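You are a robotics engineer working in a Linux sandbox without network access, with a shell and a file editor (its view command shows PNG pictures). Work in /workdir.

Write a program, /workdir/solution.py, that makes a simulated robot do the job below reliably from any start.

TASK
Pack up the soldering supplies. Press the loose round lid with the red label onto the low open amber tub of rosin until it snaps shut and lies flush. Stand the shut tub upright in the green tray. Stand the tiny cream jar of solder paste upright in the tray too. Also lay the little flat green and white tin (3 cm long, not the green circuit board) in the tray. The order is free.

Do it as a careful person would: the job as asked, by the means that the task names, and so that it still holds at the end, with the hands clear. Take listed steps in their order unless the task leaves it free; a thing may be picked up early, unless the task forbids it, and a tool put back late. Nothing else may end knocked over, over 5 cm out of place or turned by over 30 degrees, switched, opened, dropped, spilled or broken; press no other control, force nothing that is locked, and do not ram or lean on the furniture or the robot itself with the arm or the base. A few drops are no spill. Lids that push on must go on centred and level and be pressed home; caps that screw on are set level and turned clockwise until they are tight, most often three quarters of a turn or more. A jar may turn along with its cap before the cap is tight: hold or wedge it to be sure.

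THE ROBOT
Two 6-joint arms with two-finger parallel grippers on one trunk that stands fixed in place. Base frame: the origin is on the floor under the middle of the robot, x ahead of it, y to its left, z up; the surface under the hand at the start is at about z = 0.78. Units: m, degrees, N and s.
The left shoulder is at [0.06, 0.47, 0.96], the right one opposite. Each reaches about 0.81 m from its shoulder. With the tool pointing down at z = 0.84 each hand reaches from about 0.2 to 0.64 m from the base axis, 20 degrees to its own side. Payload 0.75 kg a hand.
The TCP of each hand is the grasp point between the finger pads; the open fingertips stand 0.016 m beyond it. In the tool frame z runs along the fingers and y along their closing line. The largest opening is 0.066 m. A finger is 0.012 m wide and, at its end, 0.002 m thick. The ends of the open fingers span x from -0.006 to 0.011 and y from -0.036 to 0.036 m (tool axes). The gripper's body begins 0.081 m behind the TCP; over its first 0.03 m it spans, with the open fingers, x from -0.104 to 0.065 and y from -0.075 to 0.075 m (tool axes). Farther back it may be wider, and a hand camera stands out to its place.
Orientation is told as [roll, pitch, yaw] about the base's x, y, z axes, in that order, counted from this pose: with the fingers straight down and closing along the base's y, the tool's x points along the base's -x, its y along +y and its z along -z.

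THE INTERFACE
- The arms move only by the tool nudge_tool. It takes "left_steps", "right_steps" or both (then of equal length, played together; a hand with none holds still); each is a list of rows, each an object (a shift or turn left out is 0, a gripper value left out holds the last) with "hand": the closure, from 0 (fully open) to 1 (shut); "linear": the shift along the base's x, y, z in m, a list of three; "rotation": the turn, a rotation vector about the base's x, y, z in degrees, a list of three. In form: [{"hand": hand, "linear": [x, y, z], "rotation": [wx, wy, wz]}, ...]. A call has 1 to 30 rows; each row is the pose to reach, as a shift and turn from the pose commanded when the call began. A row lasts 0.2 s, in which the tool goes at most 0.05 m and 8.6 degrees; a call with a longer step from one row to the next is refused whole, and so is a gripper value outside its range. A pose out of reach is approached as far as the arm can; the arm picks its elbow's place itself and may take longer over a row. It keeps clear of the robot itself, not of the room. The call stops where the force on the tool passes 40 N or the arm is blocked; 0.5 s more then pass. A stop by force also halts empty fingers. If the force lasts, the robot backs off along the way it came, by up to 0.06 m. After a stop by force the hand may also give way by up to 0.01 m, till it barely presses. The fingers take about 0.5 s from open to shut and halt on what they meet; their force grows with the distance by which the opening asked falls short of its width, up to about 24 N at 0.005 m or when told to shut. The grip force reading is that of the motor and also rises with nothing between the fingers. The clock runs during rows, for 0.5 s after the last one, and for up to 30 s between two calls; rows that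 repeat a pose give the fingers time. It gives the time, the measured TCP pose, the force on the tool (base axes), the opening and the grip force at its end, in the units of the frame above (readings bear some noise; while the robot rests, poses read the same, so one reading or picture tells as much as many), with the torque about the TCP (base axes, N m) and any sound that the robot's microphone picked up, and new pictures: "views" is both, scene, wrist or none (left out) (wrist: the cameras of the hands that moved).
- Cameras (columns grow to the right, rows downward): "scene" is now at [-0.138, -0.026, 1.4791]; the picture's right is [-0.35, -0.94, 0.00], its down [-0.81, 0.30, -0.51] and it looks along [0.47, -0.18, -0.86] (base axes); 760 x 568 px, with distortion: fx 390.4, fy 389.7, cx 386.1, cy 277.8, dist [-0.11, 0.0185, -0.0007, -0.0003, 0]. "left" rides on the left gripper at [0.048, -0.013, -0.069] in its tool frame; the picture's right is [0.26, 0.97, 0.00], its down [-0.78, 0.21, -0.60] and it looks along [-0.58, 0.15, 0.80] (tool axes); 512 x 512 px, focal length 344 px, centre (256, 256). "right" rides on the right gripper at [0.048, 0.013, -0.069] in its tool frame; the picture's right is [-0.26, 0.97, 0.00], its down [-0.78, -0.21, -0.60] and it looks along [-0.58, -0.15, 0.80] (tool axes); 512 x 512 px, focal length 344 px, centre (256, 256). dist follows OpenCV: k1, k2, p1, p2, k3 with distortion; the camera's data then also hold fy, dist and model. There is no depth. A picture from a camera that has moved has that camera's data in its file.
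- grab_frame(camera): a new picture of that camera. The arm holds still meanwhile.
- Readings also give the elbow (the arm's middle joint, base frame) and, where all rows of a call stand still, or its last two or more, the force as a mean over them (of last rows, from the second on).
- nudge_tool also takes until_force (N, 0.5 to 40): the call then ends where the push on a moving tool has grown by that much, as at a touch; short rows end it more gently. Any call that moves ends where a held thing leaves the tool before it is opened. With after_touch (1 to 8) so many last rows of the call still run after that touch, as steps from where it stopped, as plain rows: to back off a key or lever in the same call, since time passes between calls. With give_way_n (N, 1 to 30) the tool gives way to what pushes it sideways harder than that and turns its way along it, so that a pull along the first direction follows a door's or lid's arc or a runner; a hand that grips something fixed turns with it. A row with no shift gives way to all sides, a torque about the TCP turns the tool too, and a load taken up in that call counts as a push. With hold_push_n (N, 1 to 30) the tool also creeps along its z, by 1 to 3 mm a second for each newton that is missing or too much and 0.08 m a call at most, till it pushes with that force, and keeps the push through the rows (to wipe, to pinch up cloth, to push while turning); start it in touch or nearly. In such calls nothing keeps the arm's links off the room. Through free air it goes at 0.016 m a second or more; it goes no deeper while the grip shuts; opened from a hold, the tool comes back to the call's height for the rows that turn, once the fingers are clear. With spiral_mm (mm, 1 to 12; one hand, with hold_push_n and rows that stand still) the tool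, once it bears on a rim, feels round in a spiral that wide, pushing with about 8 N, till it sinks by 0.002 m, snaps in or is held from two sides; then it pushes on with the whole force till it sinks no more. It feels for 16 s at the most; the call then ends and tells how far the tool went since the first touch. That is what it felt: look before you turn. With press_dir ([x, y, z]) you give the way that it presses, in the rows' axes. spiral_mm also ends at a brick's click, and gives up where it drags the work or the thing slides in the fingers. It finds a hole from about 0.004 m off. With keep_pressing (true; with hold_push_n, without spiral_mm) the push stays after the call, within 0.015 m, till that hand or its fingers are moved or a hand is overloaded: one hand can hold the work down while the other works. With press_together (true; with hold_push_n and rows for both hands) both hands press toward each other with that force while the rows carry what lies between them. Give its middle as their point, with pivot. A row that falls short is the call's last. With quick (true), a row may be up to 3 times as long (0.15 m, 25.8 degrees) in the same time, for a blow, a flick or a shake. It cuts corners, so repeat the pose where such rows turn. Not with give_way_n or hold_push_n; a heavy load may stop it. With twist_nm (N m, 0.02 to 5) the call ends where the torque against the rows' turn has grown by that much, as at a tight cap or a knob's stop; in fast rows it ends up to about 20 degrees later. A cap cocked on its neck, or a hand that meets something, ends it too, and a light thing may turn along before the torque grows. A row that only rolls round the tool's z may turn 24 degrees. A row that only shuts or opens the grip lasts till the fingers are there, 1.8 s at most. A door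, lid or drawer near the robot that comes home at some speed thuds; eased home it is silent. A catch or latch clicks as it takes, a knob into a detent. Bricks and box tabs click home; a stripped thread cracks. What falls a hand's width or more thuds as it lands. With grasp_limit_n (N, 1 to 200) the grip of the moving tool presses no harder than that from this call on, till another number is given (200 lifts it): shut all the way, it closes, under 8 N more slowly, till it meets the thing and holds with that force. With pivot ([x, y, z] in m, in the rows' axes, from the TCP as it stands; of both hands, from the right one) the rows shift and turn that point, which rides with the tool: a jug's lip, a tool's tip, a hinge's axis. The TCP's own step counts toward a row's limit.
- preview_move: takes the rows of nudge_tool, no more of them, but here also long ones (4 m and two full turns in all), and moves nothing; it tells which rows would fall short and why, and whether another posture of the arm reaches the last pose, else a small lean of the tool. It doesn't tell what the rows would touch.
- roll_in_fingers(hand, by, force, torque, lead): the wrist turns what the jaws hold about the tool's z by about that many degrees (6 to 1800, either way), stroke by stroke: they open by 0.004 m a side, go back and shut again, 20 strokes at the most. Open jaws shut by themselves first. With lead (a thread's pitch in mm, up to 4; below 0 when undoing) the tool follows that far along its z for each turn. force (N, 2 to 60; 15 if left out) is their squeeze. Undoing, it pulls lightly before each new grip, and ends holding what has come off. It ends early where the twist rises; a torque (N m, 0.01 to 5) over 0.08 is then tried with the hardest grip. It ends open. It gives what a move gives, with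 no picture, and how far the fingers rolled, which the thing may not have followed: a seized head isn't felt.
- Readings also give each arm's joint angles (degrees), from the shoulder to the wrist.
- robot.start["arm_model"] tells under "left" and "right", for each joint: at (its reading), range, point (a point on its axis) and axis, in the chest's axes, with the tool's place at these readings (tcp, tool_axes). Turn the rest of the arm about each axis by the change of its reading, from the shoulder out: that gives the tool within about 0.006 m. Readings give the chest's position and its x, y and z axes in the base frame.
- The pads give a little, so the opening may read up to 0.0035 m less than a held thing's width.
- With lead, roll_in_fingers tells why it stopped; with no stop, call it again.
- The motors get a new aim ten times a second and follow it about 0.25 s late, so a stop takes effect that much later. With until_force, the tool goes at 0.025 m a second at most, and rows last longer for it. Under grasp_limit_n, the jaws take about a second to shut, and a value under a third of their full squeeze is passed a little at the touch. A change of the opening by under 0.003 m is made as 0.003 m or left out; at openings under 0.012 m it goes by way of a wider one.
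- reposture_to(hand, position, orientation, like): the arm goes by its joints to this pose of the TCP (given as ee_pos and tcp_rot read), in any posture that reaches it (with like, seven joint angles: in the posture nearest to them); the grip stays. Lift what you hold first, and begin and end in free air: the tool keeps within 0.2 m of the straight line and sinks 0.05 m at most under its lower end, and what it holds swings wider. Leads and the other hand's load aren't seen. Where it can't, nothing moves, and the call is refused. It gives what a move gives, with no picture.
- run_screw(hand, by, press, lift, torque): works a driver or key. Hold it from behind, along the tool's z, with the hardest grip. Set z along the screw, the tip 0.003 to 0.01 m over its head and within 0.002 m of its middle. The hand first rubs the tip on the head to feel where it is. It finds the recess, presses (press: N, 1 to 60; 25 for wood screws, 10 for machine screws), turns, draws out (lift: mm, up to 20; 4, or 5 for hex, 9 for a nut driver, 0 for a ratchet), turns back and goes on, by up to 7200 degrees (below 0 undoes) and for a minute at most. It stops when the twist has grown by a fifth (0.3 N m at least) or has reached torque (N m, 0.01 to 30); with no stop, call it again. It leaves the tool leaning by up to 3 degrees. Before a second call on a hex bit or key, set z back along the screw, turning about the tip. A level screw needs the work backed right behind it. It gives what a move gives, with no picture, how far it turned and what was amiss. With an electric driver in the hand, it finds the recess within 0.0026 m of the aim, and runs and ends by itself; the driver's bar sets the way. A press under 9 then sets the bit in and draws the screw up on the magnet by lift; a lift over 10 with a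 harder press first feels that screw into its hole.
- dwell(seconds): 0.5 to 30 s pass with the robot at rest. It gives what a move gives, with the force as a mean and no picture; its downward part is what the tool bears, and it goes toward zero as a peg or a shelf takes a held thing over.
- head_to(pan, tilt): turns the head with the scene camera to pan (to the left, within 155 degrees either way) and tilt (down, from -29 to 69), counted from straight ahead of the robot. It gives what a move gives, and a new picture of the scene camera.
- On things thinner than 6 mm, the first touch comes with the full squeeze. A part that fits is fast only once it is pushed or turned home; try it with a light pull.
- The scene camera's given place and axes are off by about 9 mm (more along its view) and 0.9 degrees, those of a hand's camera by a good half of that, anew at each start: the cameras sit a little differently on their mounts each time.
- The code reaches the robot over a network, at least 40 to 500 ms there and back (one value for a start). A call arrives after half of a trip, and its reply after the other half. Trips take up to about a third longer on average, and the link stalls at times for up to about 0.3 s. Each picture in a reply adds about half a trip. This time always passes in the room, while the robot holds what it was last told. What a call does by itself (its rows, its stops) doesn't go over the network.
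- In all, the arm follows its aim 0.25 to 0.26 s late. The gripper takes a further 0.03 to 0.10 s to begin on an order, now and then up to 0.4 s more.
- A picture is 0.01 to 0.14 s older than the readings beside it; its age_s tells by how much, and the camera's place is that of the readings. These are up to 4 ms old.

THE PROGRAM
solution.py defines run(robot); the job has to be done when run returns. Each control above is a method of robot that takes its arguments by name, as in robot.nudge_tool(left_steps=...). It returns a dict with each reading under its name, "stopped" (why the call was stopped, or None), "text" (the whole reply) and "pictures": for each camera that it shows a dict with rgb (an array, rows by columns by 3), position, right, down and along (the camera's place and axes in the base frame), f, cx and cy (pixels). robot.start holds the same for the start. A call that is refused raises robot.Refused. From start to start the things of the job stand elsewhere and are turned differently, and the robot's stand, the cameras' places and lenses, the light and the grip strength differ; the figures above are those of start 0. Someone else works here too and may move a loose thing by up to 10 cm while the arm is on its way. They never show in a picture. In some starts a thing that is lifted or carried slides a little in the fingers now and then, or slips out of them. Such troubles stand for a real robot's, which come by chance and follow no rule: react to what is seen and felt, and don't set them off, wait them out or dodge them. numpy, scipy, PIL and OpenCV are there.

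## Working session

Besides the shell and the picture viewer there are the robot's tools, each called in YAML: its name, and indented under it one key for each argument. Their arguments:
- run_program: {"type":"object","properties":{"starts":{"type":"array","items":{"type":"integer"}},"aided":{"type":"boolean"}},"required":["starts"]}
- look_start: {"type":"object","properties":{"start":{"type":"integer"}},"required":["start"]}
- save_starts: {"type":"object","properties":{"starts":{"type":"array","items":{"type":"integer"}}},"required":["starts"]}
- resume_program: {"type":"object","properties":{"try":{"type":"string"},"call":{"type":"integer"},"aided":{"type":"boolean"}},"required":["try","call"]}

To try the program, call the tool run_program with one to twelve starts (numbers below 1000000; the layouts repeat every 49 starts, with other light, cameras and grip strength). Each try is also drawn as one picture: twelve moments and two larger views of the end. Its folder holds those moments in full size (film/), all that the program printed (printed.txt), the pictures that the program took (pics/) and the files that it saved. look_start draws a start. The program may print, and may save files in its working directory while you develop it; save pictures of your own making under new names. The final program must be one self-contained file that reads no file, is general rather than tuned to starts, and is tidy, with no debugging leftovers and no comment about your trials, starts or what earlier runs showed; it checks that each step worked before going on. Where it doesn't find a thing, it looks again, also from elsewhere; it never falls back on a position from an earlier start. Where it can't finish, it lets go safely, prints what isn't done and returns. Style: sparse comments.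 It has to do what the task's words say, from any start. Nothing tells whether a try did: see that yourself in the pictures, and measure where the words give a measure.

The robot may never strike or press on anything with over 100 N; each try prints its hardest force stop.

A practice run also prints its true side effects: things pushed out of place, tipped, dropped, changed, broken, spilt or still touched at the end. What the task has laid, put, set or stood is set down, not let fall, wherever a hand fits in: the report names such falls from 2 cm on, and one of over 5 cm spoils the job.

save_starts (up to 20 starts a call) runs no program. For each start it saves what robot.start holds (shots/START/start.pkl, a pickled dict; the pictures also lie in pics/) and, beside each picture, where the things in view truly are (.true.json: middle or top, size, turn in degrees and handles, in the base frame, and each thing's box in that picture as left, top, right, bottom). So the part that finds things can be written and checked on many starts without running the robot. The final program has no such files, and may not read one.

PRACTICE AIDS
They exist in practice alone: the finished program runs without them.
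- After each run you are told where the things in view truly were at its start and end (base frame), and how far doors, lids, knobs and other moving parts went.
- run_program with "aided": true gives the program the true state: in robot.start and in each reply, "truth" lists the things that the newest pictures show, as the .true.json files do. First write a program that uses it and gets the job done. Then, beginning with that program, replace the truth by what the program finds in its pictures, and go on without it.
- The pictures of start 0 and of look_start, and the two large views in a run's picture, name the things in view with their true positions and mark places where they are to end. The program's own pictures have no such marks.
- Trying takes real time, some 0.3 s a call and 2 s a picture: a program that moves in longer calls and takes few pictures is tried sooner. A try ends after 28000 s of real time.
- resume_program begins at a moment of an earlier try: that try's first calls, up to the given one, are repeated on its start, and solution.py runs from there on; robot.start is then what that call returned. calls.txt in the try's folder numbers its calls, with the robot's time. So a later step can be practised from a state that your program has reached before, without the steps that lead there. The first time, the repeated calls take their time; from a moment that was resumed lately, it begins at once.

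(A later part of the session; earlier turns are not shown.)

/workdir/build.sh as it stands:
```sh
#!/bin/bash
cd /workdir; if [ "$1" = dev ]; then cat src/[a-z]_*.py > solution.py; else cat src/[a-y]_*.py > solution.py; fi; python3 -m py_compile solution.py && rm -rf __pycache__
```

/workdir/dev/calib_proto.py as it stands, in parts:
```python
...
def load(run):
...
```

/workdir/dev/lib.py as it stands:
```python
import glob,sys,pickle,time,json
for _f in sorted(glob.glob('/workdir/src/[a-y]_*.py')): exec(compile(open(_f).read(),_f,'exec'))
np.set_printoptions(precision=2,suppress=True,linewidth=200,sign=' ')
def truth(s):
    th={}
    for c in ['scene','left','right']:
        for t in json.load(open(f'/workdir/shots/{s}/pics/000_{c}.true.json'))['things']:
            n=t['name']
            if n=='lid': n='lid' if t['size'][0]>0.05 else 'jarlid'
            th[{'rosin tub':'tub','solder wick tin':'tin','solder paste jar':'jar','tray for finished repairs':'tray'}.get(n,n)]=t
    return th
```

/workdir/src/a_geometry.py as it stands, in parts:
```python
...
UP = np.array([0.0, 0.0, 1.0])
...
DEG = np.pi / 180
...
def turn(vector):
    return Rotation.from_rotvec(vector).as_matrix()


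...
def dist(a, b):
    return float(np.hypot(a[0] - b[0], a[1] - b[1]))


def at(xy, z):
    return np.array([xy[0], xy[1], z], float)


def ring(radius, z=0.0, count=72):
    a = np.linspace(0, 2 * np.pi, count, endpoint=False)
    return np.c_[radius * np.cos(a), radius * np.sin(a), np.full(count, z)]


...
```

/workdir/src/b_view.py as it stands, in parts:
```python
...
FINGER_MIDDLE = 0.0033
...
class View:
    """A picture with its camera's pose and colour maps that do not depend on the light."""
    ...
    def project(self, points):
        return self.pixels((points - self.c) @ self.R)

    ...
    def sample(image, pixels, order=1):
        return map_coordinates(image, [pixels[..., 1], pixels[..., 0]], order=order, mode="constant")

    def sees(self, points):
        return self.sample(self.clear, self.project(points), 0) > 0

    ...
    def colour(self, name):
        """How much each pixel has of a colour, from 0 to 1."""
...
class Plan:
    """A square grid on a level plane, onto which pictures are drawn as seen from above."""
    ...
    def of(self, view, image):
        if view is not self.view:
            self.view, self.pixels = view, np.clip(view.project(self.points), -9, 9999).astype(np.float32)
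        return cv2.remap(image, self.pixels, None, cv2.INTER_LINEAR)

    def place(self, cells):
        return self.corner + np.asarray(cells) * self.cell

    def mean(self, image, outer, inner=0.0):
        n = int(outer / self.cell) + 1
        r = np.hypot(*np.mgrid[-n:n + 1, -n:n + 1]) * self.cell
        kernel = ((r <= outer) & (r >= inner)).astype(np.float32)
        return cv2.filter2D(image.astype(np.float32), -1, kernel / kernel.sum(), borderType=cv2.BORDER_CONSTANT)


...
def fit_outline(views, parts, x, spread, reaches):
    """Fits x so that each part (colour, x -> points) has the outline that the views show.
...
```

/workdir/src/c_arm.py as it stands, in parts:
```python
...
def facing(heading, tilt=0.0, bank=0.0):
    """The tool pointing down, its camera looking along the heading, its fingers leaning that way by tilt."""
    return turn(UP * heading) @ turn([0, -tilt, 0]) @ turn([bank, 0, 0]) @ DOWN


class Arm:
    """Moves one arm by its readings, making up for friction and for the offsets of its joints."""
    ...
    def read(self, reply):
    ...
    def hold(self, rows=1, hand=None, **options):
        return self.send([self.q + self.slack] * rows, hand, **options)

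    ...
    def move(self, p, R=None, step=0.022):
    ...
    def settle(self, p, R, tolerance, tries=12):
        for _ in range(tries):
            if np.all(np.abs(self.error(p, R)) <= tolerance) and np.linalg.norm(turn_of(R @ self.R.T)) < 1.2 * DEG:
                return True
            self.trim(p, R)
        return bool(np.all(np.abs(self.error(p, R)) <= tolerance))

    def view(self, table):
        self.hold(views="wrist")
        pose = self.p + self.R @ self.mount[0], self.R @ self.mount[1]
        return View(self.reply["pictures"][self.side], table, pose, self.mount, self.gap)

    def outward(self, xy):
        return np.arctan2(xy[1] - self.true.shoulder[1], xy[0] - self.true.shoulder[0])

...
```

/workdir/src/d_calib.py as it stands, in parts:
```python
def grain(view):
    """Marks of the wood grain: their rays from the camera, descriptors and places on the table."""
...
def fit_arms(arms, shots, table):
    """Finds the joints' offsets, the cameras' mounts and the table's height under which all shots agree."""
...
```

```bash
cd /workdir && cp src/z_dev.py dev/z_collect.py && cat > src/z_dev.py <<'EOF'


import pickle, time
np.set_printoptions(precision=2,suppress=True,linewidth=200,sign=' ')
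SURVEY=[(0.26,0.15,0.22,50,-5,0),(0.36,0.17,0.16,-35,0,0),(0.42,0.13,0.13,5,25,0),(0.33,0.05,0.17,30,10,15),(0.30,0.12,0.12,0,-10,-12),(0.24,0.10,0.2,-15,0,0),(0.33,0.24,0.14,20,-10,0)]
def names(tr):
    th={}
    for t in tr or []:
        n=t['name']
        if n=='lid': n='lid' if t['size'][0]>0.05 else 'jarlid'
        th[{'rosin tub':'tub','solder wick tin':'tin','solder paste jar':'jar','tray for finished repairs':'tray'}.get(n,n)]=t
    return th
def park(a): 
    p=np.array([0.33,a.sign*0.42,1.0]); a.move(p,facing(a.outward(p)))
def calibrate(robot,arms):
    shots=[];table=0.78
    for a in arms: a.move(at(a.p,max(a.p[2],1.0)))
    park(arms[1])
    for a in arms:
        for x,y,h,yaw,tilt,bank in SURVEY:
            p=np.array([x,a.sign*y,table+h]); a.move(p,facing(a.outward(p)+a.sign*yaw*DEG,tilt*DEG,a.sign*bank*DEG))
            v=a.view(table); shots.append(dict(arm=a,q=a.q,view=v,grain=grain(v),truth=a.reply.get('truth')))
        park(a)
    table=fit_arms(arms,shots,table); print('table',table)
    return table,shots
SH={'lid':[('red',ring(0.019,0.008)),('gold',np.vstack([ring(0.031,0.007),ring(0.031,0.0)]))],
    'label':[('red',ring(0.019,0.008))],
    'tub':[('amber',np.vstack([ring(0.0292,0.0214),ring(0.0273)]))]}
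def fit(views,kind,p,free=(1,1,0,0,0,0),reaches=(0.008,0.004,0.002,0.001)):
    sp=np.where(free,[0.01,0.01,0.01,0.2,0.2,0.5],1e-7)
    parts=[(c,(lambda x,pts=pts:pts@(turn([x[3],x[4],0])@turn(UP*x[5])).T+x[:3])) for c,pts in SH[kind]]
    return fit_outline(views,parts,np.r_[p,0,0,0],sp,reaches)
def tip(p,R): return p-R@[FINGER_MIDDLE,0,0.0152]
def tipof(a): return a.p+a.R@[FINGER_MIDDLE,0,0.0152]
def say(a,tag):
    r=a.reply;T=names(r.get('truth'))
    print(tag,'t',r['clock'],'tip',tipof(a)*1000,'gap',a.gap,'grip',r[a.side+'_gripper_force'],'F',r[a.side+'_ft_force'],r['stopped'],{k:v for k,v in r.items() if 'sound' in k or 'heard' in k})
def run(robot):
    arms=[Arm(robot,s) for s in ('left','right')]
    table,shots=calibrate(robot,arms)
    T={}
    for s in shots: T.update(names(s['truth']))
    a=arms[0]
    def hover(n,R,hs):
        p=at(T[n]['centre'],table)
        for h in hs:
            a.move(tip(at(p,table+h),R),R);v=a.view(table);T2=names(a.reply['truth'])
            if dist(T2[n]['centre'],T[n]['centre'])>0.003: print('moved');T.update(T2);return hover(n,R,hs)
            x,ag,vis=fit([v],n,p);p=x[:3];xz=fit([v],n,p,(1,1,1,0,0,0))[0]
            print(n,h,p*1000,ag,vis,'free z',xz[:3]*1000)
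        return p
    h=-54*DEG;R=facing(h)
    tub=hover('tub',R,(0.07,0.035)); a.move(at(a.p,0.87))
    lid=hover('lid',R,(0.07,0.03,0.014))
    for dh in (0,6,12,18,24,30,36,0):
        R=facing(h+dh*DEG)
        a.move(tip(at(lid,table+0.013),R),R)
        print(a.settle(tip(at(lid,table+0.013),R),R,[0.001,0.0004,0.002]));say(a,'above')
        a.move(tip(at(lid,table+0.002),R),R,0.003);say(a,'down')
        print(a.settle(tip(at(lid,table+0.002),R),R,[0.001,0.001,0.001],4));say(a,'down')
        a.hold(2,hand=1,grasp_limit_n=8);say(a,f'grip {dh}')
        v=a.view(table);x,ag,vis=fit([v],'label',lid,(1,1,1,1,1,0));print('  in grip',x[:3]*1000,x[3:]/DEG,ag,vis)
        a.hold(2,hand=1,grasp_limit_n=200);say(a,'hard')
        a.hold(2,hand=0);a.move(tip(at(lid,table+0.02),R),R,0.005)
        v=a.view(table);x,ag,vis=fit([v],'lid',lid);lid=x[:3];print('  after',lid*1000,ag,vis,names(a.reply['truth'])['lid'])
    print(a.reply['text'])
EOF
./build.sh dev
```

```text
(no output)
```

run_program:
  starts: [17]
  aided: true

```text
start 17: the program ran to its end; ended at 189 s after 142 calls; force stops 0; side effects: none; picture: runs/010_start17/film.png
truly, at the start (base frame, m): rosin tub middle [0.389, 0.016, 0.791], turned -173.0 degrees; solder wick tin middle [0.46, 0.033, 0.783], turned -131.0 degrees; finished tray top [0.409, -0.146, 0.784], turned 171.0 degrees; solder paste jar middle [0.3, -0.04, 0.795], turned -90.0 degrees; lid middle [0.33, 0.1, 0.784], turned -90.0 degrees; lid middle [0.3, -0.04, 0.807], turned -90.0 degrees; tray for finished repairs middle [0.409, -0.146, 0.793], turned 171.0 degrees; soldering iron middle [0.565, 0.076, 0.811], turned 0.0 degrees; speaker board middle [0.525, -0.05, 0.781], turned -90.0 degrees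; iron rest middle [0.565, 0.085, 0.8], turned -90.0 degrees; iron cord middle [0.552, 0.348, 0.786]; brass wool middle [0.675, 0.05, 0.794]; brass wool pot middle [0.675, 0.05, 0.795], turned -90.0 degrees
truly, at the end (base frame, m): rosin tub middle [0.389, 0.016, 0.791], turned -173.0 degrees; solder wick tin middle [0.46, 0.033, 0.783], turned -131.0 degrees; finished tray top [0.409, -0.146, 0.784], turned 171.0 degrees; solder paste jar middle [0.3, -0.04, 0.795], turned -90.0 degrees; lid middle [0.331, 0.097, 0.784], turned -90.0 degrees; lid middle [0.3, -0.04, 0.807], turned -90.0 degrees; soldering iron middle [0.565, 0.076, 0.811], turned 0.0 degrees; iron rest middle [0.565, 0.085, 0.8], turned -90.0 degrees; speaker board middle [0.525, -0.05, 0.781], turned -90.0 degrees; tray for finished repairs middle [0.409, -0.146, 0.793], turned 171.0 degrees; iron cord middle [0.552, 0.348, 0.786]; brass wool middle [0.675, 0.05, 0.794]; brass wool pot middle [0.675, 0.05, 0.795], turned -90.0 degrees; screw dish middle [0.695, 0.15, 0.787], turned -90.0 degrees; station heat knob middle [0.649, 0.364, 0.807], turned to -120.0 degrees (shut -120.0, open 120.0); new speaker middle [0.725, -0.065, 0.782], turned -90.0 degrees
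truly, parts that move: station heat knob turns from -120 (shut) to 120 (open) degrees: -120 at the start, -120 to -120 on the way, -120 at the end
F [3.3, -3.8, 3.6] None {}
  after [ 331.01   95.36  780.91] 0.7944444444444444 1.0 {'name': 'lid', 'centre': [0.331, 0.098, 0.784], 'size': [0.064, 0.062, 0.008], 'yaw': -90.0, 'tilt': 0, 'foot_top_z': [0.78, 0.788]}
True
above t 163.9 tip [ 331.78   94.76  794.02] gap 0.066 grip 0.0 F [-8.5, 10.4, -1.1] None {}
down t 165.4 tip [ 330.21   97.75  781.78] gap 0.066 grip 0.0 F [0.8, -1.8, 6.9] None {}
True
down t 167.1 tip [ 331.12   95.17  782.78] gap 0.066 grip 0.1 F [4.1, -6.0, 2.6] None {}
grip 36 t 168.3 tip [ 330.83   95.38  782.49] gap 0.0614 grip 6.2 F [-0.6, 3.8, 0.2] None {}
  in grip [ 330.97   95.52  781.01] [ 0.24 -0.   -0.  ] 1.0 1.0
hard t 170.4 tip [ 330.92   95.61  782.53] gap 0.061 grip 19.8 F [-1.3, 3.1, 1.2] None {}
  after [ 330.72   95.27  780.91] 0.8555555555555555 1.0 {'name': 'lid', 'centre': [0.331, 0.098, 0.784], 'size': [0.064, 0.062, 0.008], 'yaw': -90.0, 'tilt': 0, 'foot_top_z': [0.78, 0.788]}
True
above t 179.8 tip [ 330.41   96.06  794.29] gap 0.066 grip 0.0 F [2.7, -4.6, 1.0] None {}
down t 181.3 tip [ 331.34   96.22  781.57] gap 0.066 grip 0.1 F [3.7, -4.5, 5.2] None {}
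True
down t 182.2 tip [ 330.56   96.39  782.46] gap 0.066 grip 0.0 F [-5.8, 7.4, -0.8] None {}
grip 0 t 183.7 tip [ 330.78   96.17  782.56] gap 0.061 grip 7.7 F [-1.2, 2.2, 0.1] None {}
  in grip [ 331.26   95.43  781.28] [ 0.19 -0.29 -0.  ] 1.0 1.0
hard t 185.8 tip [ 330.92   94.75  783.46] gap 0.0605 grip 20.4 F [-1.6, 1.4, 0.2] None {}
  after [ 331.01   94.52  780.91] 0.7722222222222223 1.0 {'name': 'lid', 'centre': [0.331, 0.097, 0.784], 'size': [0.064, 0.062, 0.008], 'yaw': -90.0, 'tilt': 0, 'foot_top_z': [0.78, 0.788]}
clock: 189.3
left_ee_pos: [0.3365, 0.0974, 0.8179]
left_tcp_rot: [-1.4, 0.4, -47.7]
left_ft_force: [-1.2, 2.5, -8.4]
left_mean force: [-1.73, 2.11, -8.98]
left_torque: [-0.37, -0.2, 0.05]
left_finger_gap: 0.066
left_gripper_force: 0.0
left_joint angles: [52.8, 32.8, 0.0, 89.9, 1.7, 57.6, 4.2]
left_elbow: [0.1882, 0.3009, 1.18]
right_ee_pos: [0.3267, -0.42, 0.9943]
right_tcp_rot: [0.0, 1.1, 10.7]
right_ft_force: [0.4, 0.6, -0.1]
right_mean force: [0.61, 0.2, -0.25]
right_torque: [0.0, 0.01, -0.03]
right_finger_gap: 0.066
right_gripper_force: 0.1
right_joint angles: [10.7, -14.3, 0.0, 118.1, -0.1, 77.3, 0.0]
right_elbow: [0.044, -0.473, 1.2651]
left joints allow a turn about the tool's z of: [180.0, -170.0]
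chest position: [0.0001, -0.0002, 0.96]
chest axes: [[1.0, 0.0, 0.0], [0.0, 1.0, 0.0], [0.0, 0.0, 1.0]]
head pan, tilt: [-5.3, 51.8]
```

```bash
cd /workdir && head -78 runs/010_start17/printed.txt | cut -c1-150 | grep -v '^True'
```

```text
table 0.7809053744108931
tub 0.07 [ 388.73   11.68  780.91] 0.9888888888888889 1.0 free z [ 388.61   11.79  781.26]
tub 0.035 [ 388.88   11.72  780.91] 0.9888888888888889 1.0 free z [ 388.7    11.91  781.47]
lid 0.07 [ 329.89   97.13  780.91] 1.0 1.0 free z [ 329.79   97.29  781.58]
lid 0.03 [ 329.82   97.2   780.91] 0.8555555555555555 1.0 free z [ 329.61   97.43  781.73]
lid 0.014 [ 329.62   97.26  780.91] 0.7954545454545454 0.9777777777777777 free z [ 329.48   97.42  781.35]
above t 85.1 tip [ 328.84   97.76  793.24] gap 0.066 grip 0.0 F [8.8, -10.4, -5.0] None {}
down t 86.6 tip [ 329.57   96.78  782.61] gap 0.066 grip 0.1 F [-8.7, 10.0, 4.1] None {}
down t 86.6 tip [ 329.57   96.78  782.61] gap 0.066 grip 0.1 F [-8.7, 10.0, 4.1] None {}
grip 0 t 88.0 tip [ 330.86   95.19  782.7 ] gap 0.061 grip 7.8 F [-10.0, 12.3, 1.8] None {}
  in grip [ 330.5    96.36  781.11] [ 0.22 -0.11 -0.  ] 1.0 1.0
hard t 90.1 tip [ 331.7    95.03  782.41] gap 0.0605 grip 20.6 F [-10.5, 12.6, 2.7] None {}
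  after [ 330.59   96.02  780.91] 0.7944444444444444 1.0 {'name': 'lid', 'centre': [0.331, 0.099, 0.784], 'size': [0.064, 0.062, 0.008], 'yaw': -90.0,
above t 99.4 tip [ 330.8    95.59  793.29] gap 0.066 grip 0.1 F [1.1, -2.4, 3.4] None {}
down t 100.9 tip [ 329.89   96.87  781.88] gap 0.066 grip 0.0 F [-11.5, 14.1, 6.7] None {}
down t 101.8 tip [ 330.88   95.67  783.28] gap 0.066 grip 0.0 F [-9.0, 11.9, 0.6] None {}
grip 6 t 103.0 tip [ 330.98   95.58  783.48] gap 0.0621 grip 6.9 F [-2.2, 1.4, 2.1] None {}
  in grip [ 330.64   95.7   780.93] [ 0.24 -0.04 -0.  ] 1.0 1.0
hard t 105.0 tip [ 331.03   95.44  783.24] gap 0.0614 grip 20.0 F [-2.1, 1.1, 2.2] None {}
  after [ 330.82   95.48  780.91] 0.8166666666666667 1.0 {'name': 'lid', 'centre': [0.331, 0.098, 0.784], 'size': [0.064, 0.062, 0.008], 'yaw': -90.0,
above t 110.8 tip [ 330.51   95.47  793.58] gap 0.066 grip 0.0 F [-8.4, 10.3, -2.0] None {}
down t 112.2 tip [ 330.21   96.36  783.45] gap 0.066 grip 0.0 F [3.2, -3.8, 5.4] None {}
down t 113.1 tip [ 330.62   95.86  782.25] gap 0.066 grip 0.1 F [5.9, -6.6, 2.5] None {}
grip 12 t 114.3 tip [ 330.97   95.82  781.85] gap 0.063 grip 8.4 F [7.8, -9.4, 6.3] None {}
  in grip [ 330.56   95.47  781.06] [ 0.24  0.01 -0.  ] 1.0 1.0
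hard t 116.4 tip [ 329.93   96.4   781.83] gap 0.0626 grip 19.5 F [-4.2, 6.0, -0.6] None {}
  after [ 330.5    95.89  780.91] 0.8444444444444444 1.0 {'name': 'lid', 'centre': [0.331, 0.099, 0.784], 'size': [0.064, 0.062, 0.008], 'yaw': -90.0,
above t 125.2 tip [ 330.11   95.97  793.1 ] gap 0.066 grip 0.1 F [0.1, -2.5, 0.9] None {}
down t 126.7 tip [ 330.58   95.55  781.77] gap 0.066 grip 0.0 F [-8.2, 11.8, 3.0] None {}
down t 127.6 tip [ 330.47   95.71  782.17] gap 0.066 grip 0.1 F [-7.8, 10.8, -1.2] None {}
grip 18 t 128.8 tip [ 330.49   95.5   782.48] gap 0.0633 grip 7.9 F [-5.5, 7.5, 0.6] None {}
  in grip [ 330.53   95.57  781.58] [ 0.23  0.02  0.  ] 1.0 1.0
hard t 130.9 tip [ 330.91   95.39  783.19] gap 0.0628 grip 20.2 F [-5.0, 6.8, 0.1] None {}
  after [ 330.88   95.32  780.91] 0.8555555555555555 1.0 {'name': 'lid', 'centre': [0.331, 0.098, 0.784], 'size': [0.064, 0.062, 0.008], 'yaw': -90.0,
above t 137.2 tip [ 329.83   95.49  792.74] gap 0.066 grip 0.1 F [4.7, -7.6, 1.7] None {}
down t 138.7 tip [ 329.9    96.14  782.72] gap 0.066 grip 0.1 F [-0.6, -0.5, 4.8] None {}
False
down t 142.2 tip [ 330.16   95.28  781.62] gap 0.066 grip 0.0 F [7.8, -12.1, 5.6] None {}
grip 24 t 143.5 tip [ 330.38   95.99  781.73] gap 0.063 grip 7.9 F [-1.6, 1.6, 1.4] None {}
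  in grip [ 330.55   95.1   781.06] [ 0.29  0.11  0.  ] 1.0 1.0
hard t 145.5 tip [ 330.1    95.51  781.59] gap 0.0626 grip 19.4 F [-0.7, 1.1, 0.6] None {}
  after [ 330.66   95.22  780.91] 0.7888888888888889 1.0 {'name': 'lid', 'centre': [0.331, 0.098, 0.784], 'size': [0.064, 0.062, 0.008], 'yaw': -90.0,
above t 151.8 tip [ 330.26   95.71  792.92] gap 0.066 grip 0.1 F [4.2, -6.8, 1.3] None {}
down t 153.3 tip [ 329.63   96.12  783.7 ] gap 0.066 grip 0.1 F [1.7, -2.2, 5.6] None {}
down t 154.1 tip [ 331.25   95.61  783.4 ] gap 0.066 grip 0.0 F [2.4, -2.9, 3.2] None {}
grip 30 t 155.4 tip [ 331.5    95.6   783.29] gap 0.0619 grip 6.8 F [1.6, -4.1, 4.7] None {}
  in grip [ 330.97   95.65  781.11] [ 0.14  0.11 -0.  ] 1.0 1.0
hard t 157.4 tip [ 331.52   95.65  783.26] gap 0.0614 grip 20.0 F [3.3, -3.8, 3.6] None {}
  after [ 331.01   95.36  780.91] 0.7944444444444444 1.0 {'name': 'lid', 'centre': [0.331, 0.098, 0.784], 'size': [0.064, 0.062, 0.008], 'yaw': -90.0,
above t 163.9 tip [ 331.78   94.76  794.02] gap 0.066 grip 0.0 F [-8.5, 10.4, -1.1] None {}
down t 165.4 tip [ 330.21   97.75  781.78] gap 0.066 grip 0.0 F [0.8, -1.8, 6.9] None {}
down t 167.1 tip [ 331.12   95.17  782.78] gap 0.066 grip 0.1 F [4.1, -6.0, 2.6] None {}
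grip 36 t 168.3 tip [ 330.83   95.38  782.49] gap 0.0614 grip 6.2 F [-0.6, 3.8, 0.2] None {}
  in grip [ 330.97   95.52  781.01] [ 0.24 -0.   -0.  ] 1.0 1.0
hard t 170.4 tip [ 330.92   95.61  782.53] gap 0.061 grip 19.8 F [-1.3, 3.1, 1.2] None {}
  after [ 330.72   95.27  780.91] 0.8555555555555555 1.0 {'name': 'lid', 'centre': [0.331, 0.098, 0.784], 'size': [0.064, 0.062, 0.008], 'yaw': -90.0,
above t 179.8 tip [ 330.41   96.06  794.29] gap 0.066 grip 0.0 F [2.7, -4.6, 1.0] None {}
down t 181.3 tip [ 331.34   96.22  781.57] gap 0.066 grip 0.1 F [3.7, -4.5, 5.2] None {}
down t 182.2 tip [ 330.56   96.39  782.46] gap 0.066 grip 0.0 F [-5.8, 7.4, -0.8] None {}
grip 0 t 183.7 tip [ 330.78   96.17  782.56] gap 0.061 grip 7.7 F [-1.2, 2.2, 0.1] None {}
  in grip [ 331.26   95.43  781.28] [ 0.19 -0.29 -0.  ] 1.0 1.0
hard t 185.8 tip [ 330.92   94.75  783.46] gap 0.0605 grip 20.4 F [-1.6, 1.4, 0.2] None {}
  after [ 331.01   94.52  780.91] 0.7722222222222223 1.0 {'name': 'lid', 'centre': [0.331, 0.097, 0.784], 'size': [0.064, 0.062, 0.008], 'yaw': -90.0,
```

```bash
cd /workdir && python3 - <<'EOF'
s=open('src/z_dev.py').read()
i=s.index("    for dh in (0,6")
s=s[:i]+'''    a.settle(tip(at(lid,table+0.013),R),R,[0.001,0.0004,0.002])
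    a.move(tip(at(lid,table+0.002),R),R,0.003)
    a.settle(tip(at(lid,table+0.0015),R),R,[0.001,0.001,0.001],4)
    a.hold(2,hand=1,grasp_limit_n=200);say(a,'hard')
    def held():
        v=a.view(table);x,ag,vis=fit([v],'label',a.p+a.R@loc[0],(1,1,1,1,1,0));n=turn([x[3],x[4],0])@UP
        loc[:]=a.R.T@(x[:3]-a.p),a.R.T@n
        print('  held',x[:3]*1000,x[3:5]/DEG,ag,'local',loc[0]*1000,loc[1]/DEG);return v
    loc=[a.R.T@(lid-a.p),None];held()
    a.move(at(a.p,a.p[2]+0.06));held()
    for off in (0.004,0.003,0.002,0.001,0):
        t=tub+off*R[:,1]
        a.move(at(t,table+0.05)-R@loc[0]-0.025*R[:,0],R);v=held();x,ag,vis=fit([v],'tub',tub);print('tub',x[:3]*1000,ag,vis)
        a.move(at(t,table+0.026)-R@loc[0],R,0.01);print(a.settle(at(t,table+0.026)-R@loc[0],R,[0.0005,0.0004,0.002]));say(a,f'above {off}')
        for h in (0.022,0.019,0.016)+((0.012,0.008,0.004,0,-0.005,-0.01,-0.015) if off==0 else ()):
            a.move(at(t,table+h)-R@loc[0],R,0.003);say(a,f'h {h}');held()
            T=names(a.reply['truth']);print('     ',[(T[n]['centre'],T[n]['tilt']) for n in ('lid','tub') if n in T],[l for l in a.reply['text'].splitlines() if not l.startswith(('left','right','chest','head','clock'))])
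        a.move(at(a.p,table+0.06),R,0.005)
    held();print(names(a.reply['truth']))
'''
open('src/z_dev.py','w').write(s)
EOF
./build.sh dev
```

```text
(no output)
```

run_program:
  starts: [17]
  aided: true

```text
start 17: the program ran to its end; ended at 197 s after 143 calls; force stops 2, the hardest at 40 N; side effects: flux tub/cap is still touched; picture: runs/011_start17/film.png
truly, at the start (base frame, m): rosin tub middle [0.389, 0.016, 0.791], turned -173.0 degrees; solder wick tin middle [0.46, 0.033, 0.783], turned -131.0 degrees; finished tray top [0.409, -0.146, 0.784], turned 171.0 degrees; solder paste jar middle [0.3, -0.04, 0.795], turned -90.0 degrees; lid middle [0.33, 0.1, 0.784], turned -90.0 degrees; lid middle [0.3, -0.04, 0.807], turned -90.0 degrees; tray for finished repairs middle [0.409, -0.146, 0.793], turned 171.0 degrees; soldering iron middle [0.565, 0.076, 0.811], turned 0.0 degrees; speaker board middle [0.525, -0.05, 0.781], turned -90.0 degrees; iron rest middle [0.565, 0.085, 0.8], turned -90.0 degrees; iron cord middle [0.552, 0.348, 0.786]; brass wool middle [0.675, 0.05, 0.794]; brass wool pot middle [0.675, 0.05, 0.795], turned -90.0 degrees
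truly, at the end (base frame, m): rosin tub middle [0.401, 0.014, 0.826], turned -172.0 degrees; solder wick tin middle [0.46, 0.033, 0.783], turned -131.0 degrees; finished tray top [0.409, -0.146, 0.784], turned 171.0 degrees; solder paste jar middle [0.3, -0.04, 0.795], turned -90.0 degrees; lid middle [0.402, 0.014, 0.835], turned -89.0 degrees; lid middle [0.3, -0.04, 0.807], turned -90.0 degrees; speaker board middle [0.525, -0.05, 0.781], turned -90.0 degrees; tray for finished repairs middle [0.409, -0.146, 0.793], turned 171.0 degrees; soldering iron middle [0.565, 0.076, 0.811], turned 0.0 degrees; iron rest middle [0.565, 0.085, 0.8], turned -90.0 degrees; brass wool pot middle [0.675, 0.05, 0.795], turned -90.0 degrees; screw dish middle [0.695, 0.15, 0.787], turned -90.0 degrees; new speaker middle [0.725, -0.065, 0.782], turned -90.0 degrees; spare battery middle [0.722, -0.125, 0.782], turned 94.0 degrees; solder dispenser middle [0.76, 0.085, 0.786], turned -82.0 degrees; iron cord middle [0.552, 0.348, 0.786]
0.32 -57.27]
{'tub': {'name': 'rosin tub', 'centre': [0.401, 0.014, 0.826], 'size': [0.058, 0.055, 0.022], 'yaw': -172.0, 'tilt': 2, 'foot_top_z': [0.814, 0.838]}, 'tin': {'name': 'solder wick tin', 'centre': [0.46, 0.033, 0.783], 'size': [0.029, 0.021, 0.006], 'yaw': -131.0, 'tilt': 0, 'foot_top_z': [0.78, 0.786]}, 'finished tray': {'name': 'finished tray', 'top': [0.409, -0.146, 0.784], 'size': [0.094, 0.184], 'yaw': 171.0}, 'jar': {'name': 'solder paste jar', 'centre': [0.3, -0.04, 0.795], 'size': [0.028, 0.027, 0.029], 'yaw': -90.0, 'tilt': 0, 'foot_top_z': [0.78, 0.809]}, 'lid': {'name': 'lid', 'centre': [0.402, 0.014, 0.835], 'size': [0.064, 0.062, 0.008], 'yaw': -89.0, 'tilt': 2, 'foot_top_z': [0.83, 0.841]}, 'jarlid': {'name': 'lid', 'centre':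 [0.3, -0.04, 0.807], 'size': [0.033, 0.031, 0.009], 'yaw': -90.0, 'tilt': 0, 'foot_top_z': [0.802, 0.811]}, 'speaker board': {'name': 'speaker board', 'centre': [0.525, -0.05, 0.781], 'size': [0.07, 0.044, 0.002], 'yaw': -90.0, 'tilt': 0, 'foot_top_z': [0.78, 0.782]}, 'tray': {'name': 'tray for finished repairs', 'centre': [0.409, -0.146, 0.793], 'size': [0.1, 0.19, 0.026], 'yaw': 171.0, 'tilt': 0, 'foot_top_z': [0.78, 0.806]}, 'soldering iron': {'name': 'soldering iron', 'centre': [0.565, 0.076, 0.811], 'size': [0.018, 0.018, 0.19], 'yaw': 0.0, 'tilt': 90, 'foot_top_z': [0.799, 0.823]}, 'iron rest': {'name': 'iron rest', 'centre': [0.565, 0.085, 0.8], 'size': [0.128, 0.054, 0.04], 'yaw': -90.0, 'tilt': 0, 'foot_top_z': [0.78, 0.82]}, 'brass wool': {'name': 'brass wool', 'centre': [0.675, 0.05, 0.794], 'corners': [[0.696, 0.042, 0.796], [0.678, 0.072, 0.797], [0.654, 0.058, 0.796], [0.672, 0.028, 0.797]], 'top_z': 0.804}, 'brass wool pot': {'name': 'brass wool pot', 'centre': [0.675, 0.05, 0.795], 'size': [0.056, 0.053, 0.03], 'yaw': -90.0, 'tilt': 0, 'foot_top_z': [0.78, 0.81]}, 'screw dish': {'name': 'screw dish', 'centre': [0.695, 0.15, 0.787], 'size': [0.064, 0.061, 0.014], 'yaw': -90.0, 'tilt': 0, 'foot_top_z': [0.78, 0.794]}, 'new speaker': {'name': 'new speaker', 'centre': [0.725, -0.065, 0.782], 'size': [0.019, 0.019, 0.004], 'yaw': -90.0, 'tilt': 0, 'foot_top_z': [0.78, 0.784]}, 'spare battery': {'name': 'spare battery', 'centre': [0.722, -0.125, 0.782], 'size': [0.071, 0.048, 0.005], 'yaw': 94.0, 'tilt': 0, 'foot_top_z': [0.78, 0.785]}, 'solder dispenser': {'name': 'solder dispenser', 'centre': [0.76, 0.085, 0.786], 'size': [0.1, 0.013, 0.013], 'yaw': -82.0, 'tilt': 0, 'foot_top_z': [0.78, 0.793]}}
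```

```bash
cd /workdir && cat runs/011_start17/printed.txt | cut -c1-190 | grep -v '^True' | tail -n +7
```

```text
hard t 86.0 tip [ 328.32   97.61  782.56] gap 0.0605 grip 21.4 F [5.5, -5.6, 8.5] None {}
  held [ 328.56   97.01  780.81] [ 0.28 -0.09] 1.0 local [ 2.46 -0.07 17.04] [ -0.16  -0.34 -57.29]
  held [ 329.89   93.54  843.74] [-0.2  -0.45] 1.0 local [ 2.47 -0.08 16.98] [ -0.    -0.37 -57.29]
  held [404.41  -4.15 820.9 ] [ 0.81  0.1 ] 1.0 local [ 2.43 -0.07 17.08] [ -0.03  -0.39 -57.29]
tub [ 388.15   11.65  780.91] 0.53125 0.7111111111111111
above 0.004 t 93.6 tip [ 391.06   15.12  810.73] gap 0.0605 grip 21.0 F [18.5, -25.1, -3.1] None {}
h 0.022 t 94.7 tip [ 390.45   15.17  804.59] gap 0.0605 grip 20.5 F [9.7, -12.8, 11.3] None {}
  held [ 390.84   14.42  802.6 ] [ 0.22  0.09] 1.0 local [ 2.46 -0.07 17.11] [ -0.51  -0.31 -57.29]
      [([0.392, 0.018, 0.806], 0), ([0.389, 0.016, 0.791], 0)] []
h 0.019 t 96.6 tip [ 391.88   14.24  805.02] gap 0.0605 grip 21.0 F [-15.8, 22.1, 1.7] None {}
  held [ 392.43   13.01  803.12] [ 0.34 -0.16] 1.0 local [ 2.48 -0.08 17.09] [ -0.59  -0.31 -57.29]
      [([0.394, 0.017, 0.806], 0), ([0.39, 0.015, 0.791], 0)] []
h 0.016 t 98.8 tip [ 392.03   13.12  804.61] gap 0.0605 grip 20.8 F [1.5, -1.8, 11.3] None {}
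  held [ 392.17   12.25  802.88] [ 0.5  -0.04] 1.0 local [ 2.5  -0.08 17.13] [ -0.9   -0.25 -57.29]
      [([0.394, 0.016, 0.806], 0), ([0.39, 0.015, 0.791], 1)] []
  held [404.26  -5.28 826.15] [ 1.2   0.74] 1.0 local [ 2.52 -0.09 17.08] [ -0.97  -0.25 -57.29]
tub [ 389.38   10.89  780.91] 0.5076923076923077 0.7222222222222222
above 0.003 t 112.9 tip [ 389.99   14.04  808.68] gap 0.0605 grip 21.1 F [14.7, -17.2, 0.4] None {}
h 0.022 t 114.0 tip [ 389.61   14.22  804.97] gap 0.0605 grip 21.3 F [1.4, -1.9, 5.9] None {}
  held [ 390.09   13.33  802.96] [ 0.68  0.24] 1.0 local [ 2.49 -0.08 17.09] [ -0.82  -0.25 -57.29]
      [([0.392, 0.017, 0.806], 1), ([0.39, 0.015, 0.791], 0)] []
h 0.019 t 116.1 tip [ 391.39   11.74  804.74] gap 0.0605 grip 21.0 F [-17.0, 21.4, 1.9] None {}
  held [ 391.86   10.67  802.77] [ 0.31 -0.1 ] 1.0 local [ 2.46 -0.08 17.13] [ -0.75  -0.28 -57.29]
      [([0.393, 0.014, 0.806], 0), ([0.392, 0.013, 0.791], 0)] []
h 0.016 t 118.3 tip [ 390.93   12.01  803.68] gap 0.0605 grip 20.8 F [13.5, -19.3, 11.8] None {}
  held [ 391.61   11.4   802.2 ] [-0.5   0.08] 1.0 local [ 2.31 -0.14 16.88] [ -0.46   0.24 -57.29]
      [([0.393, 0.015, 0.805], 1), ([0.392, 0.013, 0.791], 0)] []
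  held [401.37  -2.23 813.84] [ 1.69  1.43] 1.0 local [ 2.29 -0.14 16.86] [ -0.35   0.24 -57.29]
tub [ 389.75   11.51  780.91] 0.5135135135135135 0.8222222222222222
above 0.002 t 127.0 tip [ 389.29   13.78  808.82] gap 0.0605 grip 21.3 F [-17.0, 21.5, 0.3] None {}
h 0.022 t 128.1 tip [ 389.     14.34  804.52] gap 0.0605 grip 20.9 F [5.4, -6.4, 6.7] None {}
  held [ 389.53   13.11  802.83] [ 0.29  0.51] 1.0 local [ 2.28 -0.14 16.89] [ -0.49   0.23 -57.29]
      [([0.391, 0.017, 0.806], 1), ([0.39, 0.016, 0.791], 0)] []
h 0.019 t 129.9 tip [ 389.05   13.8   804.42] gap 0.0605 grip 20.7 F [-10.8, 12.3, 6.2] None {}
  held [ 389.01   13.91  798.32] [ 0.52  0.72] 1.0 local [ 2.3  -0.14 16.83] [ -0.48   0.25 -57.29]
      [([0.391, 0.017, 0.802], 1), ([0.391, 0.017, 0.791], 0)] []
h 0.016 t 131.8 tip [ 390.02   13.26  799.76] gap 0.0605 grip 20.9 F [1.3, -1.3, 5.6] None {}
  held [ 390.62   11.99  798.19] [ 0.04  0.33] 1.0 local [ 2.29 -0.14 16.87] [ -0.48   0.25 -57.29]
      [([0.392, 0.016, 0.801], 0), ([0.392, 0.016, 0.791], 0)] []
  held [403.95  -7.51 830.24] [ 0.32  0.6 ] 1.0 local [ 2.3  -0.15 16.83] [ -0.45   0.27 -57.29]
tub [ 391.82   11.15  780.91] 0.5151515151515151 0.7333333333333333
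above 0.001 t 141.0 tip [ 388.48   13.05  808.6 ] gap 0.0605 grip 20.5 F [11.3, -14.2, -4.3] None {}
h 0.022 t 142.1 tip [ 388.27   13.59  808.51] gap 0.0605 grip 20.9 F [-14.6, 19.9, 2.5] None {}
  held [ 388.73   12.65  806.87] [ 0.24  0.5 ] 1.0 local [ 2.27 -0.14 16.89] [ -0.49   0.24 -57.29]
      [([0.39, 0.016, 0.81], 1), ([0.393, 0.015, 0.791], 0)] []
h 0.019 t 144.4 tip [ 389.11   12.32  806.15] gap 0.0605 grip 21.1 F [4.1, -4.9, 5.6] None {}
  held [ 389.35   11.47  804.  ] [-0.18  0.21] 1.0 local [ 2.27 -0.14 16.88] [ -0.49   0.26 -57.29]
      [([0.391, 0.015, 0.807], 0), ([0.393, 0.015, 0.791], 0)] []
h 0.016 t 146.8 tip [ 391.5    10.08  805.19] gap 0.0605 grip 20.6 F [-16.2, 23.2, -0.7] None {}
  held [ 392.56    9.28  803.33] [-0.37 -0.24] 1.0 local [ 2.28 -0.14 16.87] [ -0.5    0.26 -57.29]
      [([0.394, 0.013, 0.807], 1), ([0.393, 0.015, 0.791], 0)] []
  held [402.23  -6.69 826.46] [ 0.51  0.75] 1.0 local [ 2.29 -0.14 16.85] [ -0.49   0.23 -57.29]
tub [ 391.75   11.34  780.91] 0.5142857142857142 0.7777777777777778
False
above 0 t 163.5 tip [ 387.93   11.98  809.43] gap 0.0605 grip 20.9 F [12.7, -17.2, -1.8] None {}
h 0.022 t 164.5 tip [ 388.14   12.29  806.73] gap 0.0605 grip 21.0 F [2.2, -2.8, 5.0] None {}
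  held [ 388.71   11.07  804.41] [ 0.02  0.39] 1.0 local [ 2.25 -0.14 16.92] [ -0.48   0.25 -57.29]
      [([0.39, 0.015, 0.808], 1), ([0.393, 0.015, 0.791], 0)] []
h 0.019 t 166.6 tip [ 389.16   12.71  803.75] gap 0.0605 grip 20.9 F [11.1, -14.4, 10.6] None {}
  held [ 389.43   12.44  802.13] [-0.84 -0.95] 1.0 local [ 2.06 -0.1  16.86] [  1.05  -0.04 -57.29]
      [([0.391, 0.016, 0.805], 1), ([0.393, 0.016, 0.792], 1)] []
h 0.016 t 168.7 tip [ 388.24   13.9   798.47] gap 0.0605 grip 21.2 F [-4.1, 7.0, 10.2] None {'heard': 'snap'}
  held [ 388.95   12.57  796.93] [ 0.14 -0.2 ] 1.0 local [ 2.19 -0.09 16.53] [ -0.1   -0.18 -57.3 ]
      [([0.39, 0.016, 0.8], 0), ([0.39, 0.016, 0.791], 0)] []
h 0.012 t 170.7 tip [ 389.52   10.47  798.14] gap 0.0605 grip 20.4 F [2.4, -0.3, 13.5] None {}
  held [ 390.26    9.52  796.93] [ 0.16 -0.03] 1.0 local [ 2.2  -0.09 16.57] [ -0.44  -0.16 -57.29]
      [([0.392, 0.013, 0.8], 0), ([0.392, 0.013, 0.791], 0)] []
h 0.008 t 173.0 tip [ 389.88   10.24  798.19] gap 0.0605 grip 21.0 F [12.2, -13.3, 21.3] None {}
  held [ 390.37    9.34  796.85] [ 0.12  0.01] 1.0 local [ 2.35 -0.1  16.41] [ -1.24  -0.12 -57.28]
      [([0.392, 0.013, 0.8], 0), ([0.392, 0.013, 0.791], 0)] []
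h 0.004 t 176.2 tip [ 387.7    12.75  781.54] gap 0.0568 grip 21.1 F [-14.9, 19.9, 29.7] None {}
  held [ 386.29    9.22  779.79] [ 11.29  24.53] 0.5333333333333333 local [ 0.98 -3.28 16.92] [-22.37  12.64 -51.21]
      [([0.39, 0.014, 0.8], 0), ([0.39, 0.014, 0.791], 0)] []
h 0 t 178.4 tip [ 387.26   13.4   781.71] gap 0.0568 grip 21.3 F [14.4, -22.0, 17.5] None {}
  held [ 385.32    7.91  777.41] [ 10.12  27.44] 0.5222222222222223 local [ 0.1  -4.43 19.27] [-23.18  15.67 -50.  ]
      [([0.39, 0.015, 0.8], 0), ([0.39, 0.015, 0.791], 0)] []
h -0.005 t 180.5 tip [ 387.05   13.61  781.67] gap 0.0568 grip 21.1 F [15.3, -24.1, 17.9] None {}
  held [ 381.9     3.89  780.04] [-4.68 40.86] 0.2222222222222222 local [-2.09 -9.79 16.82] [-18.51  32.89 -43.11]
      [([0.389, 0.015, 0.8], 0), ([0.389, 0.015, 0.791], 0)] []
h -0.01 t 185.5 tip [ 387.21   13.89  781.69] gap 0.0568 grip 20.7 F [6.4, -17.6, 17.2] None {}
  held [ 380.     10.34  793.95] [-2.31 57.78] 0.3888888888888889 local [ 4.74 -8.03  3.22] [-27.05  40.47 -30.21]
      [([0.39, 0.016, 0.8], 1), ([0.39, 0.015, 0.791], 1)] ['stops so far: 1, the hardest at 40 N']
h -0.015 t 192.6 tip [ 396.19    7.85  781.85] gap 0.0568 grip 20.9 F [-5.2, 3.0, 23.3] None {}
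  held [408.23  -2.02 783.31] [-41.87  22.73] 0.2111111111111111 local [-11.86   4.34  14.31] [ 16.86  37.94 -39.48]
      [([0.398, 0.01, 0.801], 1), ([0.398, 0.01, 0.792], 1)] ['stops so far: 2, the hardest at 40 N']
  held [ 399.88    9.85  831.97] [ 1.89  0.98] 1.0 local [ 1.17 -0.13 -0.33] [ -1.7   -0.32 -57.27]
{'tub': {'name': 'rosin tub', 'centre': [0.401, 0.014, 0.826], 'size': [0.058, 0.055, 0.022], 'yaw': -172.0, 'tilt': 2, 'foot_top_z': [0.814, 0.838]}, 'tin': {'name': 'solder wick tin', 'cen
```

```bash
cd /workdir/dev && cat > crop.py <<'EOF'
from lib import *
n,top,half=sys.argv[1],float(sys.argv[2]),float(sys.argv[3])
rows=[]
for run in ['008_start6','008_start23','009_start14','009_start29']:
    table,D=pickle.load(open(f'../runs/{run}/log.pkl','rb'));row=[]
    for nn,side,pic,pose,mount,T in D:
        if nn not in (n,'scene'): continue
        v=View(pic,table,pose,mount);pl=Plan(T[n]['centre'],half,half/75,table+top)
        row.append(pl.of(v,v.rgb)[:150,:150])
    while len(row)<7: row.append(row[0]*0)
    rows.append(np.hstack(row[:7]))
cv2.imwrite('/tmp/a.png',np.vstack(rows)[...,::-1])
EOF
python3 crop.py jar 0.031 0.035; cp /tmp/a.png /tmp/b.png; python3 crop.py tin 0.006 0.03; python3 -c "
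import cv2,numpy as np
cv2.imwrite('/tmp/a.png',np.vstack([cv2.imread('/tmp/b.png'),cv2.imread('/tmp/a.png')[150:]]))"
```

```text
(no output)
```

View /tmp/a.png

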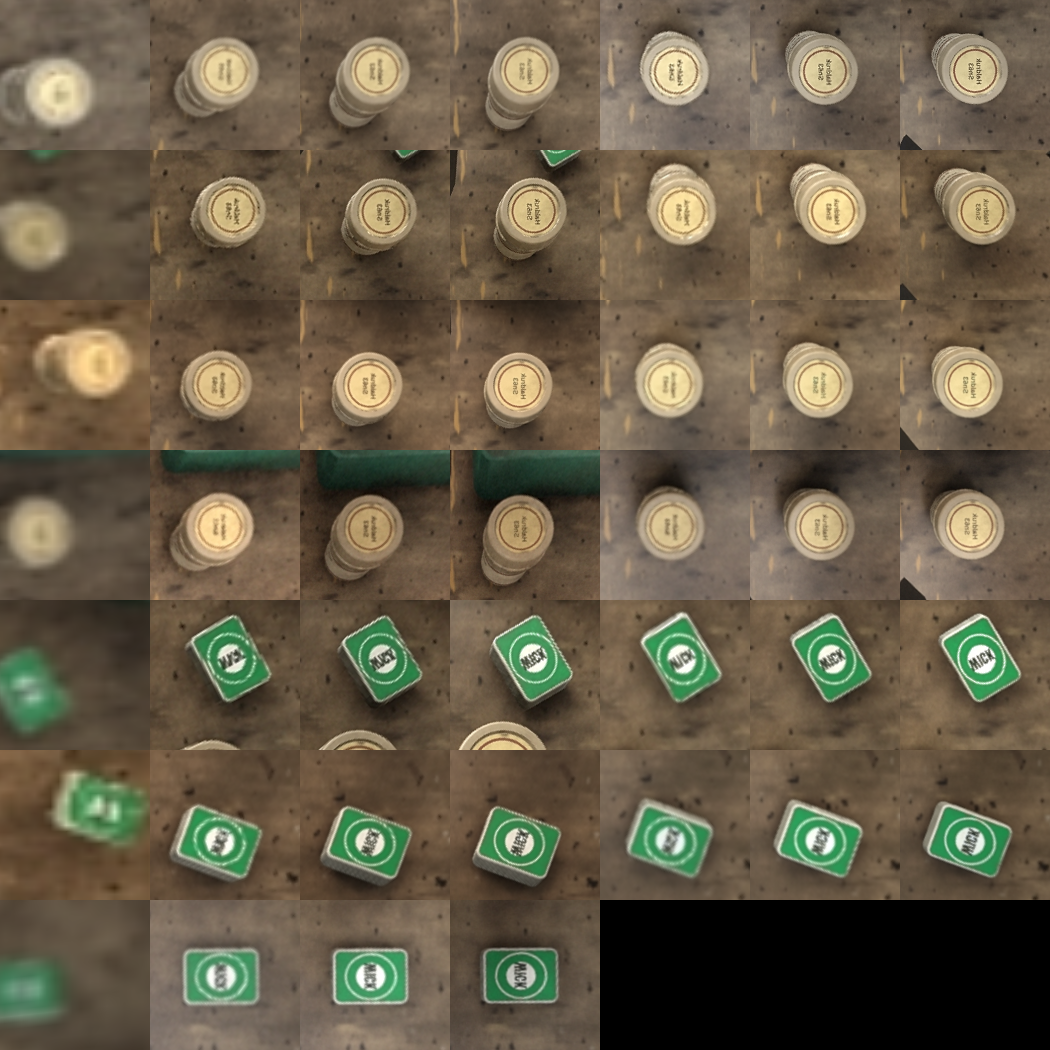

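```bash
cd /workdir/dev && cat > stats.py <<'EOF'
from lib import *
from collections import defaultdict
S=defaultdict(list)
for run in ['008_start6','008_start23','009_start14','009_start29','009_start23']:
    table,D=pickle.load(open(f'../runs/{run}/log.pkl','rb'))
    for nn,side,pic,pose,mount,T in D:
        if nn=='scene': continue
        v=View(pic,table,pose,mount)
        for n,top,bands in (('jar',0.031,[(5.5,8),(9,9.6),(10.2,10.8),(12.5,14.5)]),('tin',0.006,[(0,4),(5.7,6.8),(8.7,9.4)]),('tub',0.021,[(0,20),(22,26)]),('lid',0.008,[(16,18),(20,23),(26,30)]),('tray',0.004,[(0,25)])):
            if n not in T: continue
            c=at(T[n]['centre'],table+top)
            if not v.sees(c+ring(0.03)).all() or np.linalg.norm(c-v.c)>0.35: continue
            if n in('jar','tin'):
                pl=Plan(c,0.02,0.0005,c[2]);im=pl.of(v,(v.light*(1+2*v.yellow)).astype(np.float32) if n=='jar' else v.colour('green'))
                m=pl.mean(im,0.011 if n=='jar' else 0.014);k=np.unravel_index(m.argmax(),m.shape);c=at(pl.place(k[::-1]),c[2])
            for a,b in bands:
                px=v.project(c+np.vstack([ring(r/1000) for r in np.linspace(a,b,5)]))
                S[n,a,b].append([np.median(v.sample(f,px)) for f in (v.light,v.warm,v.yellow)])
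for k,v in S.items():
    v=np.array(v);print(k,len(v),*[f'{n} {np.percentile(v[:,i],[0,10,50,90,100])}' for i,n in enumerate(('light','warm','yel'))])
EOF
python3 stats.py
```

```text
('lid', 16, 18) 45 light [ 1.15  1.22  1.47  1.59  1.72] warm [ 0.12  0.13  0.15  0.52  0.55] yel [-0.06 -0.04  0.    0.13  0.14]
('lid', 20, 23) 45 light [ 1.38  1.4   1.46  1.68  1.91] warm [ 0.08  0.09  0.12  0.14  0.14] yel [ 0.17  0.18  0.2   0.23  0.25]
('lid', 26, 30) 45 light [ 1.02  1.04  1.28  1.38  1.46] warm [ 0.1   0.11  0.12  0.13  0.13] yel [ 0.15  0.18  0.27  0.37  0.38]
('tin', 0, 4) 65 light [ 1.27  1.42  1.58  1.74  1.8 ] warm [-0.04 -0.03 -0.01 -0.01  0.  ] yel [-0.02 -0.01  0.01  0.02  0.04]
('tin', 5.7, 6.8) 65 light [ 1.    1.09  1.31  1.48  1.62] warm [-0.44 -0.39 -0.29 -0.21 -0.15] yel [ 0.09  0.11  0.15  0.19  0.22]
('tin', 8.7, 9.4) 65 light [ 1.22  1.4   1.56  1.67  1.96] warm [-0.31 -0.27 -0.22 -0.19 -0.15] yel [ 0.08  0.1   0.12  0.14  0.15]
('tub', 0, 20) 36 light [ 0.94  1.08  1.21  1.28  1.32] warm [ 0.13  0.14  0.14  0.15  0.16] yel [ 0.31  0.31  0.35  0.37  0.42]
('tub', 22, 26) 36 light [ 0.85  0.91  1.01  1.12  1.18] warm [ 0.12  0.14  0.15  0.15  0.16] yel [ 0.29  0.32  0.38  0.41  0.43]
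('jar', 5.5, 8) 52 light [ 1.57  1.93  2.13  2.23  2.35] warm [ 0.04  0.04  0.05  0.05  0.07] yel [ 0.11  0.12  0.13  0.14  0.17]
('jar', 9, 9.6) 52 light [ 1.51  1.82  1.98  2.12  2.24] warm [ 0.04  0.05  0.06  0.07  0.09] yel [ 0.11  0.12  0.12  0.14  0.16]
('jar', 10.2, 10.8) 52 light [ 1.41  1.7   1.87  1.97  2.08] warm [ 0.05  0.05  0.06  0.07  0.09] yel [ 0.1   0.11  0.11  0.13  0.15]
('jar', 12.5, 14.5) 52 light [ 1.33  1.55  1.73  1.86  1.95] warm [ 0.04  0.04  0.05  0.06  0.09] yel [ 0.06  0.07  0.08  0.09  0.11]
('tray', 0, 25) 27 light [ 0.91  1.13  1.25  1.4   1.42] warm [-0.29 -0.29 -0.26 -0.19 -0.13] yel [ 0.04  0.05  0.06  0.07  0.08]
```

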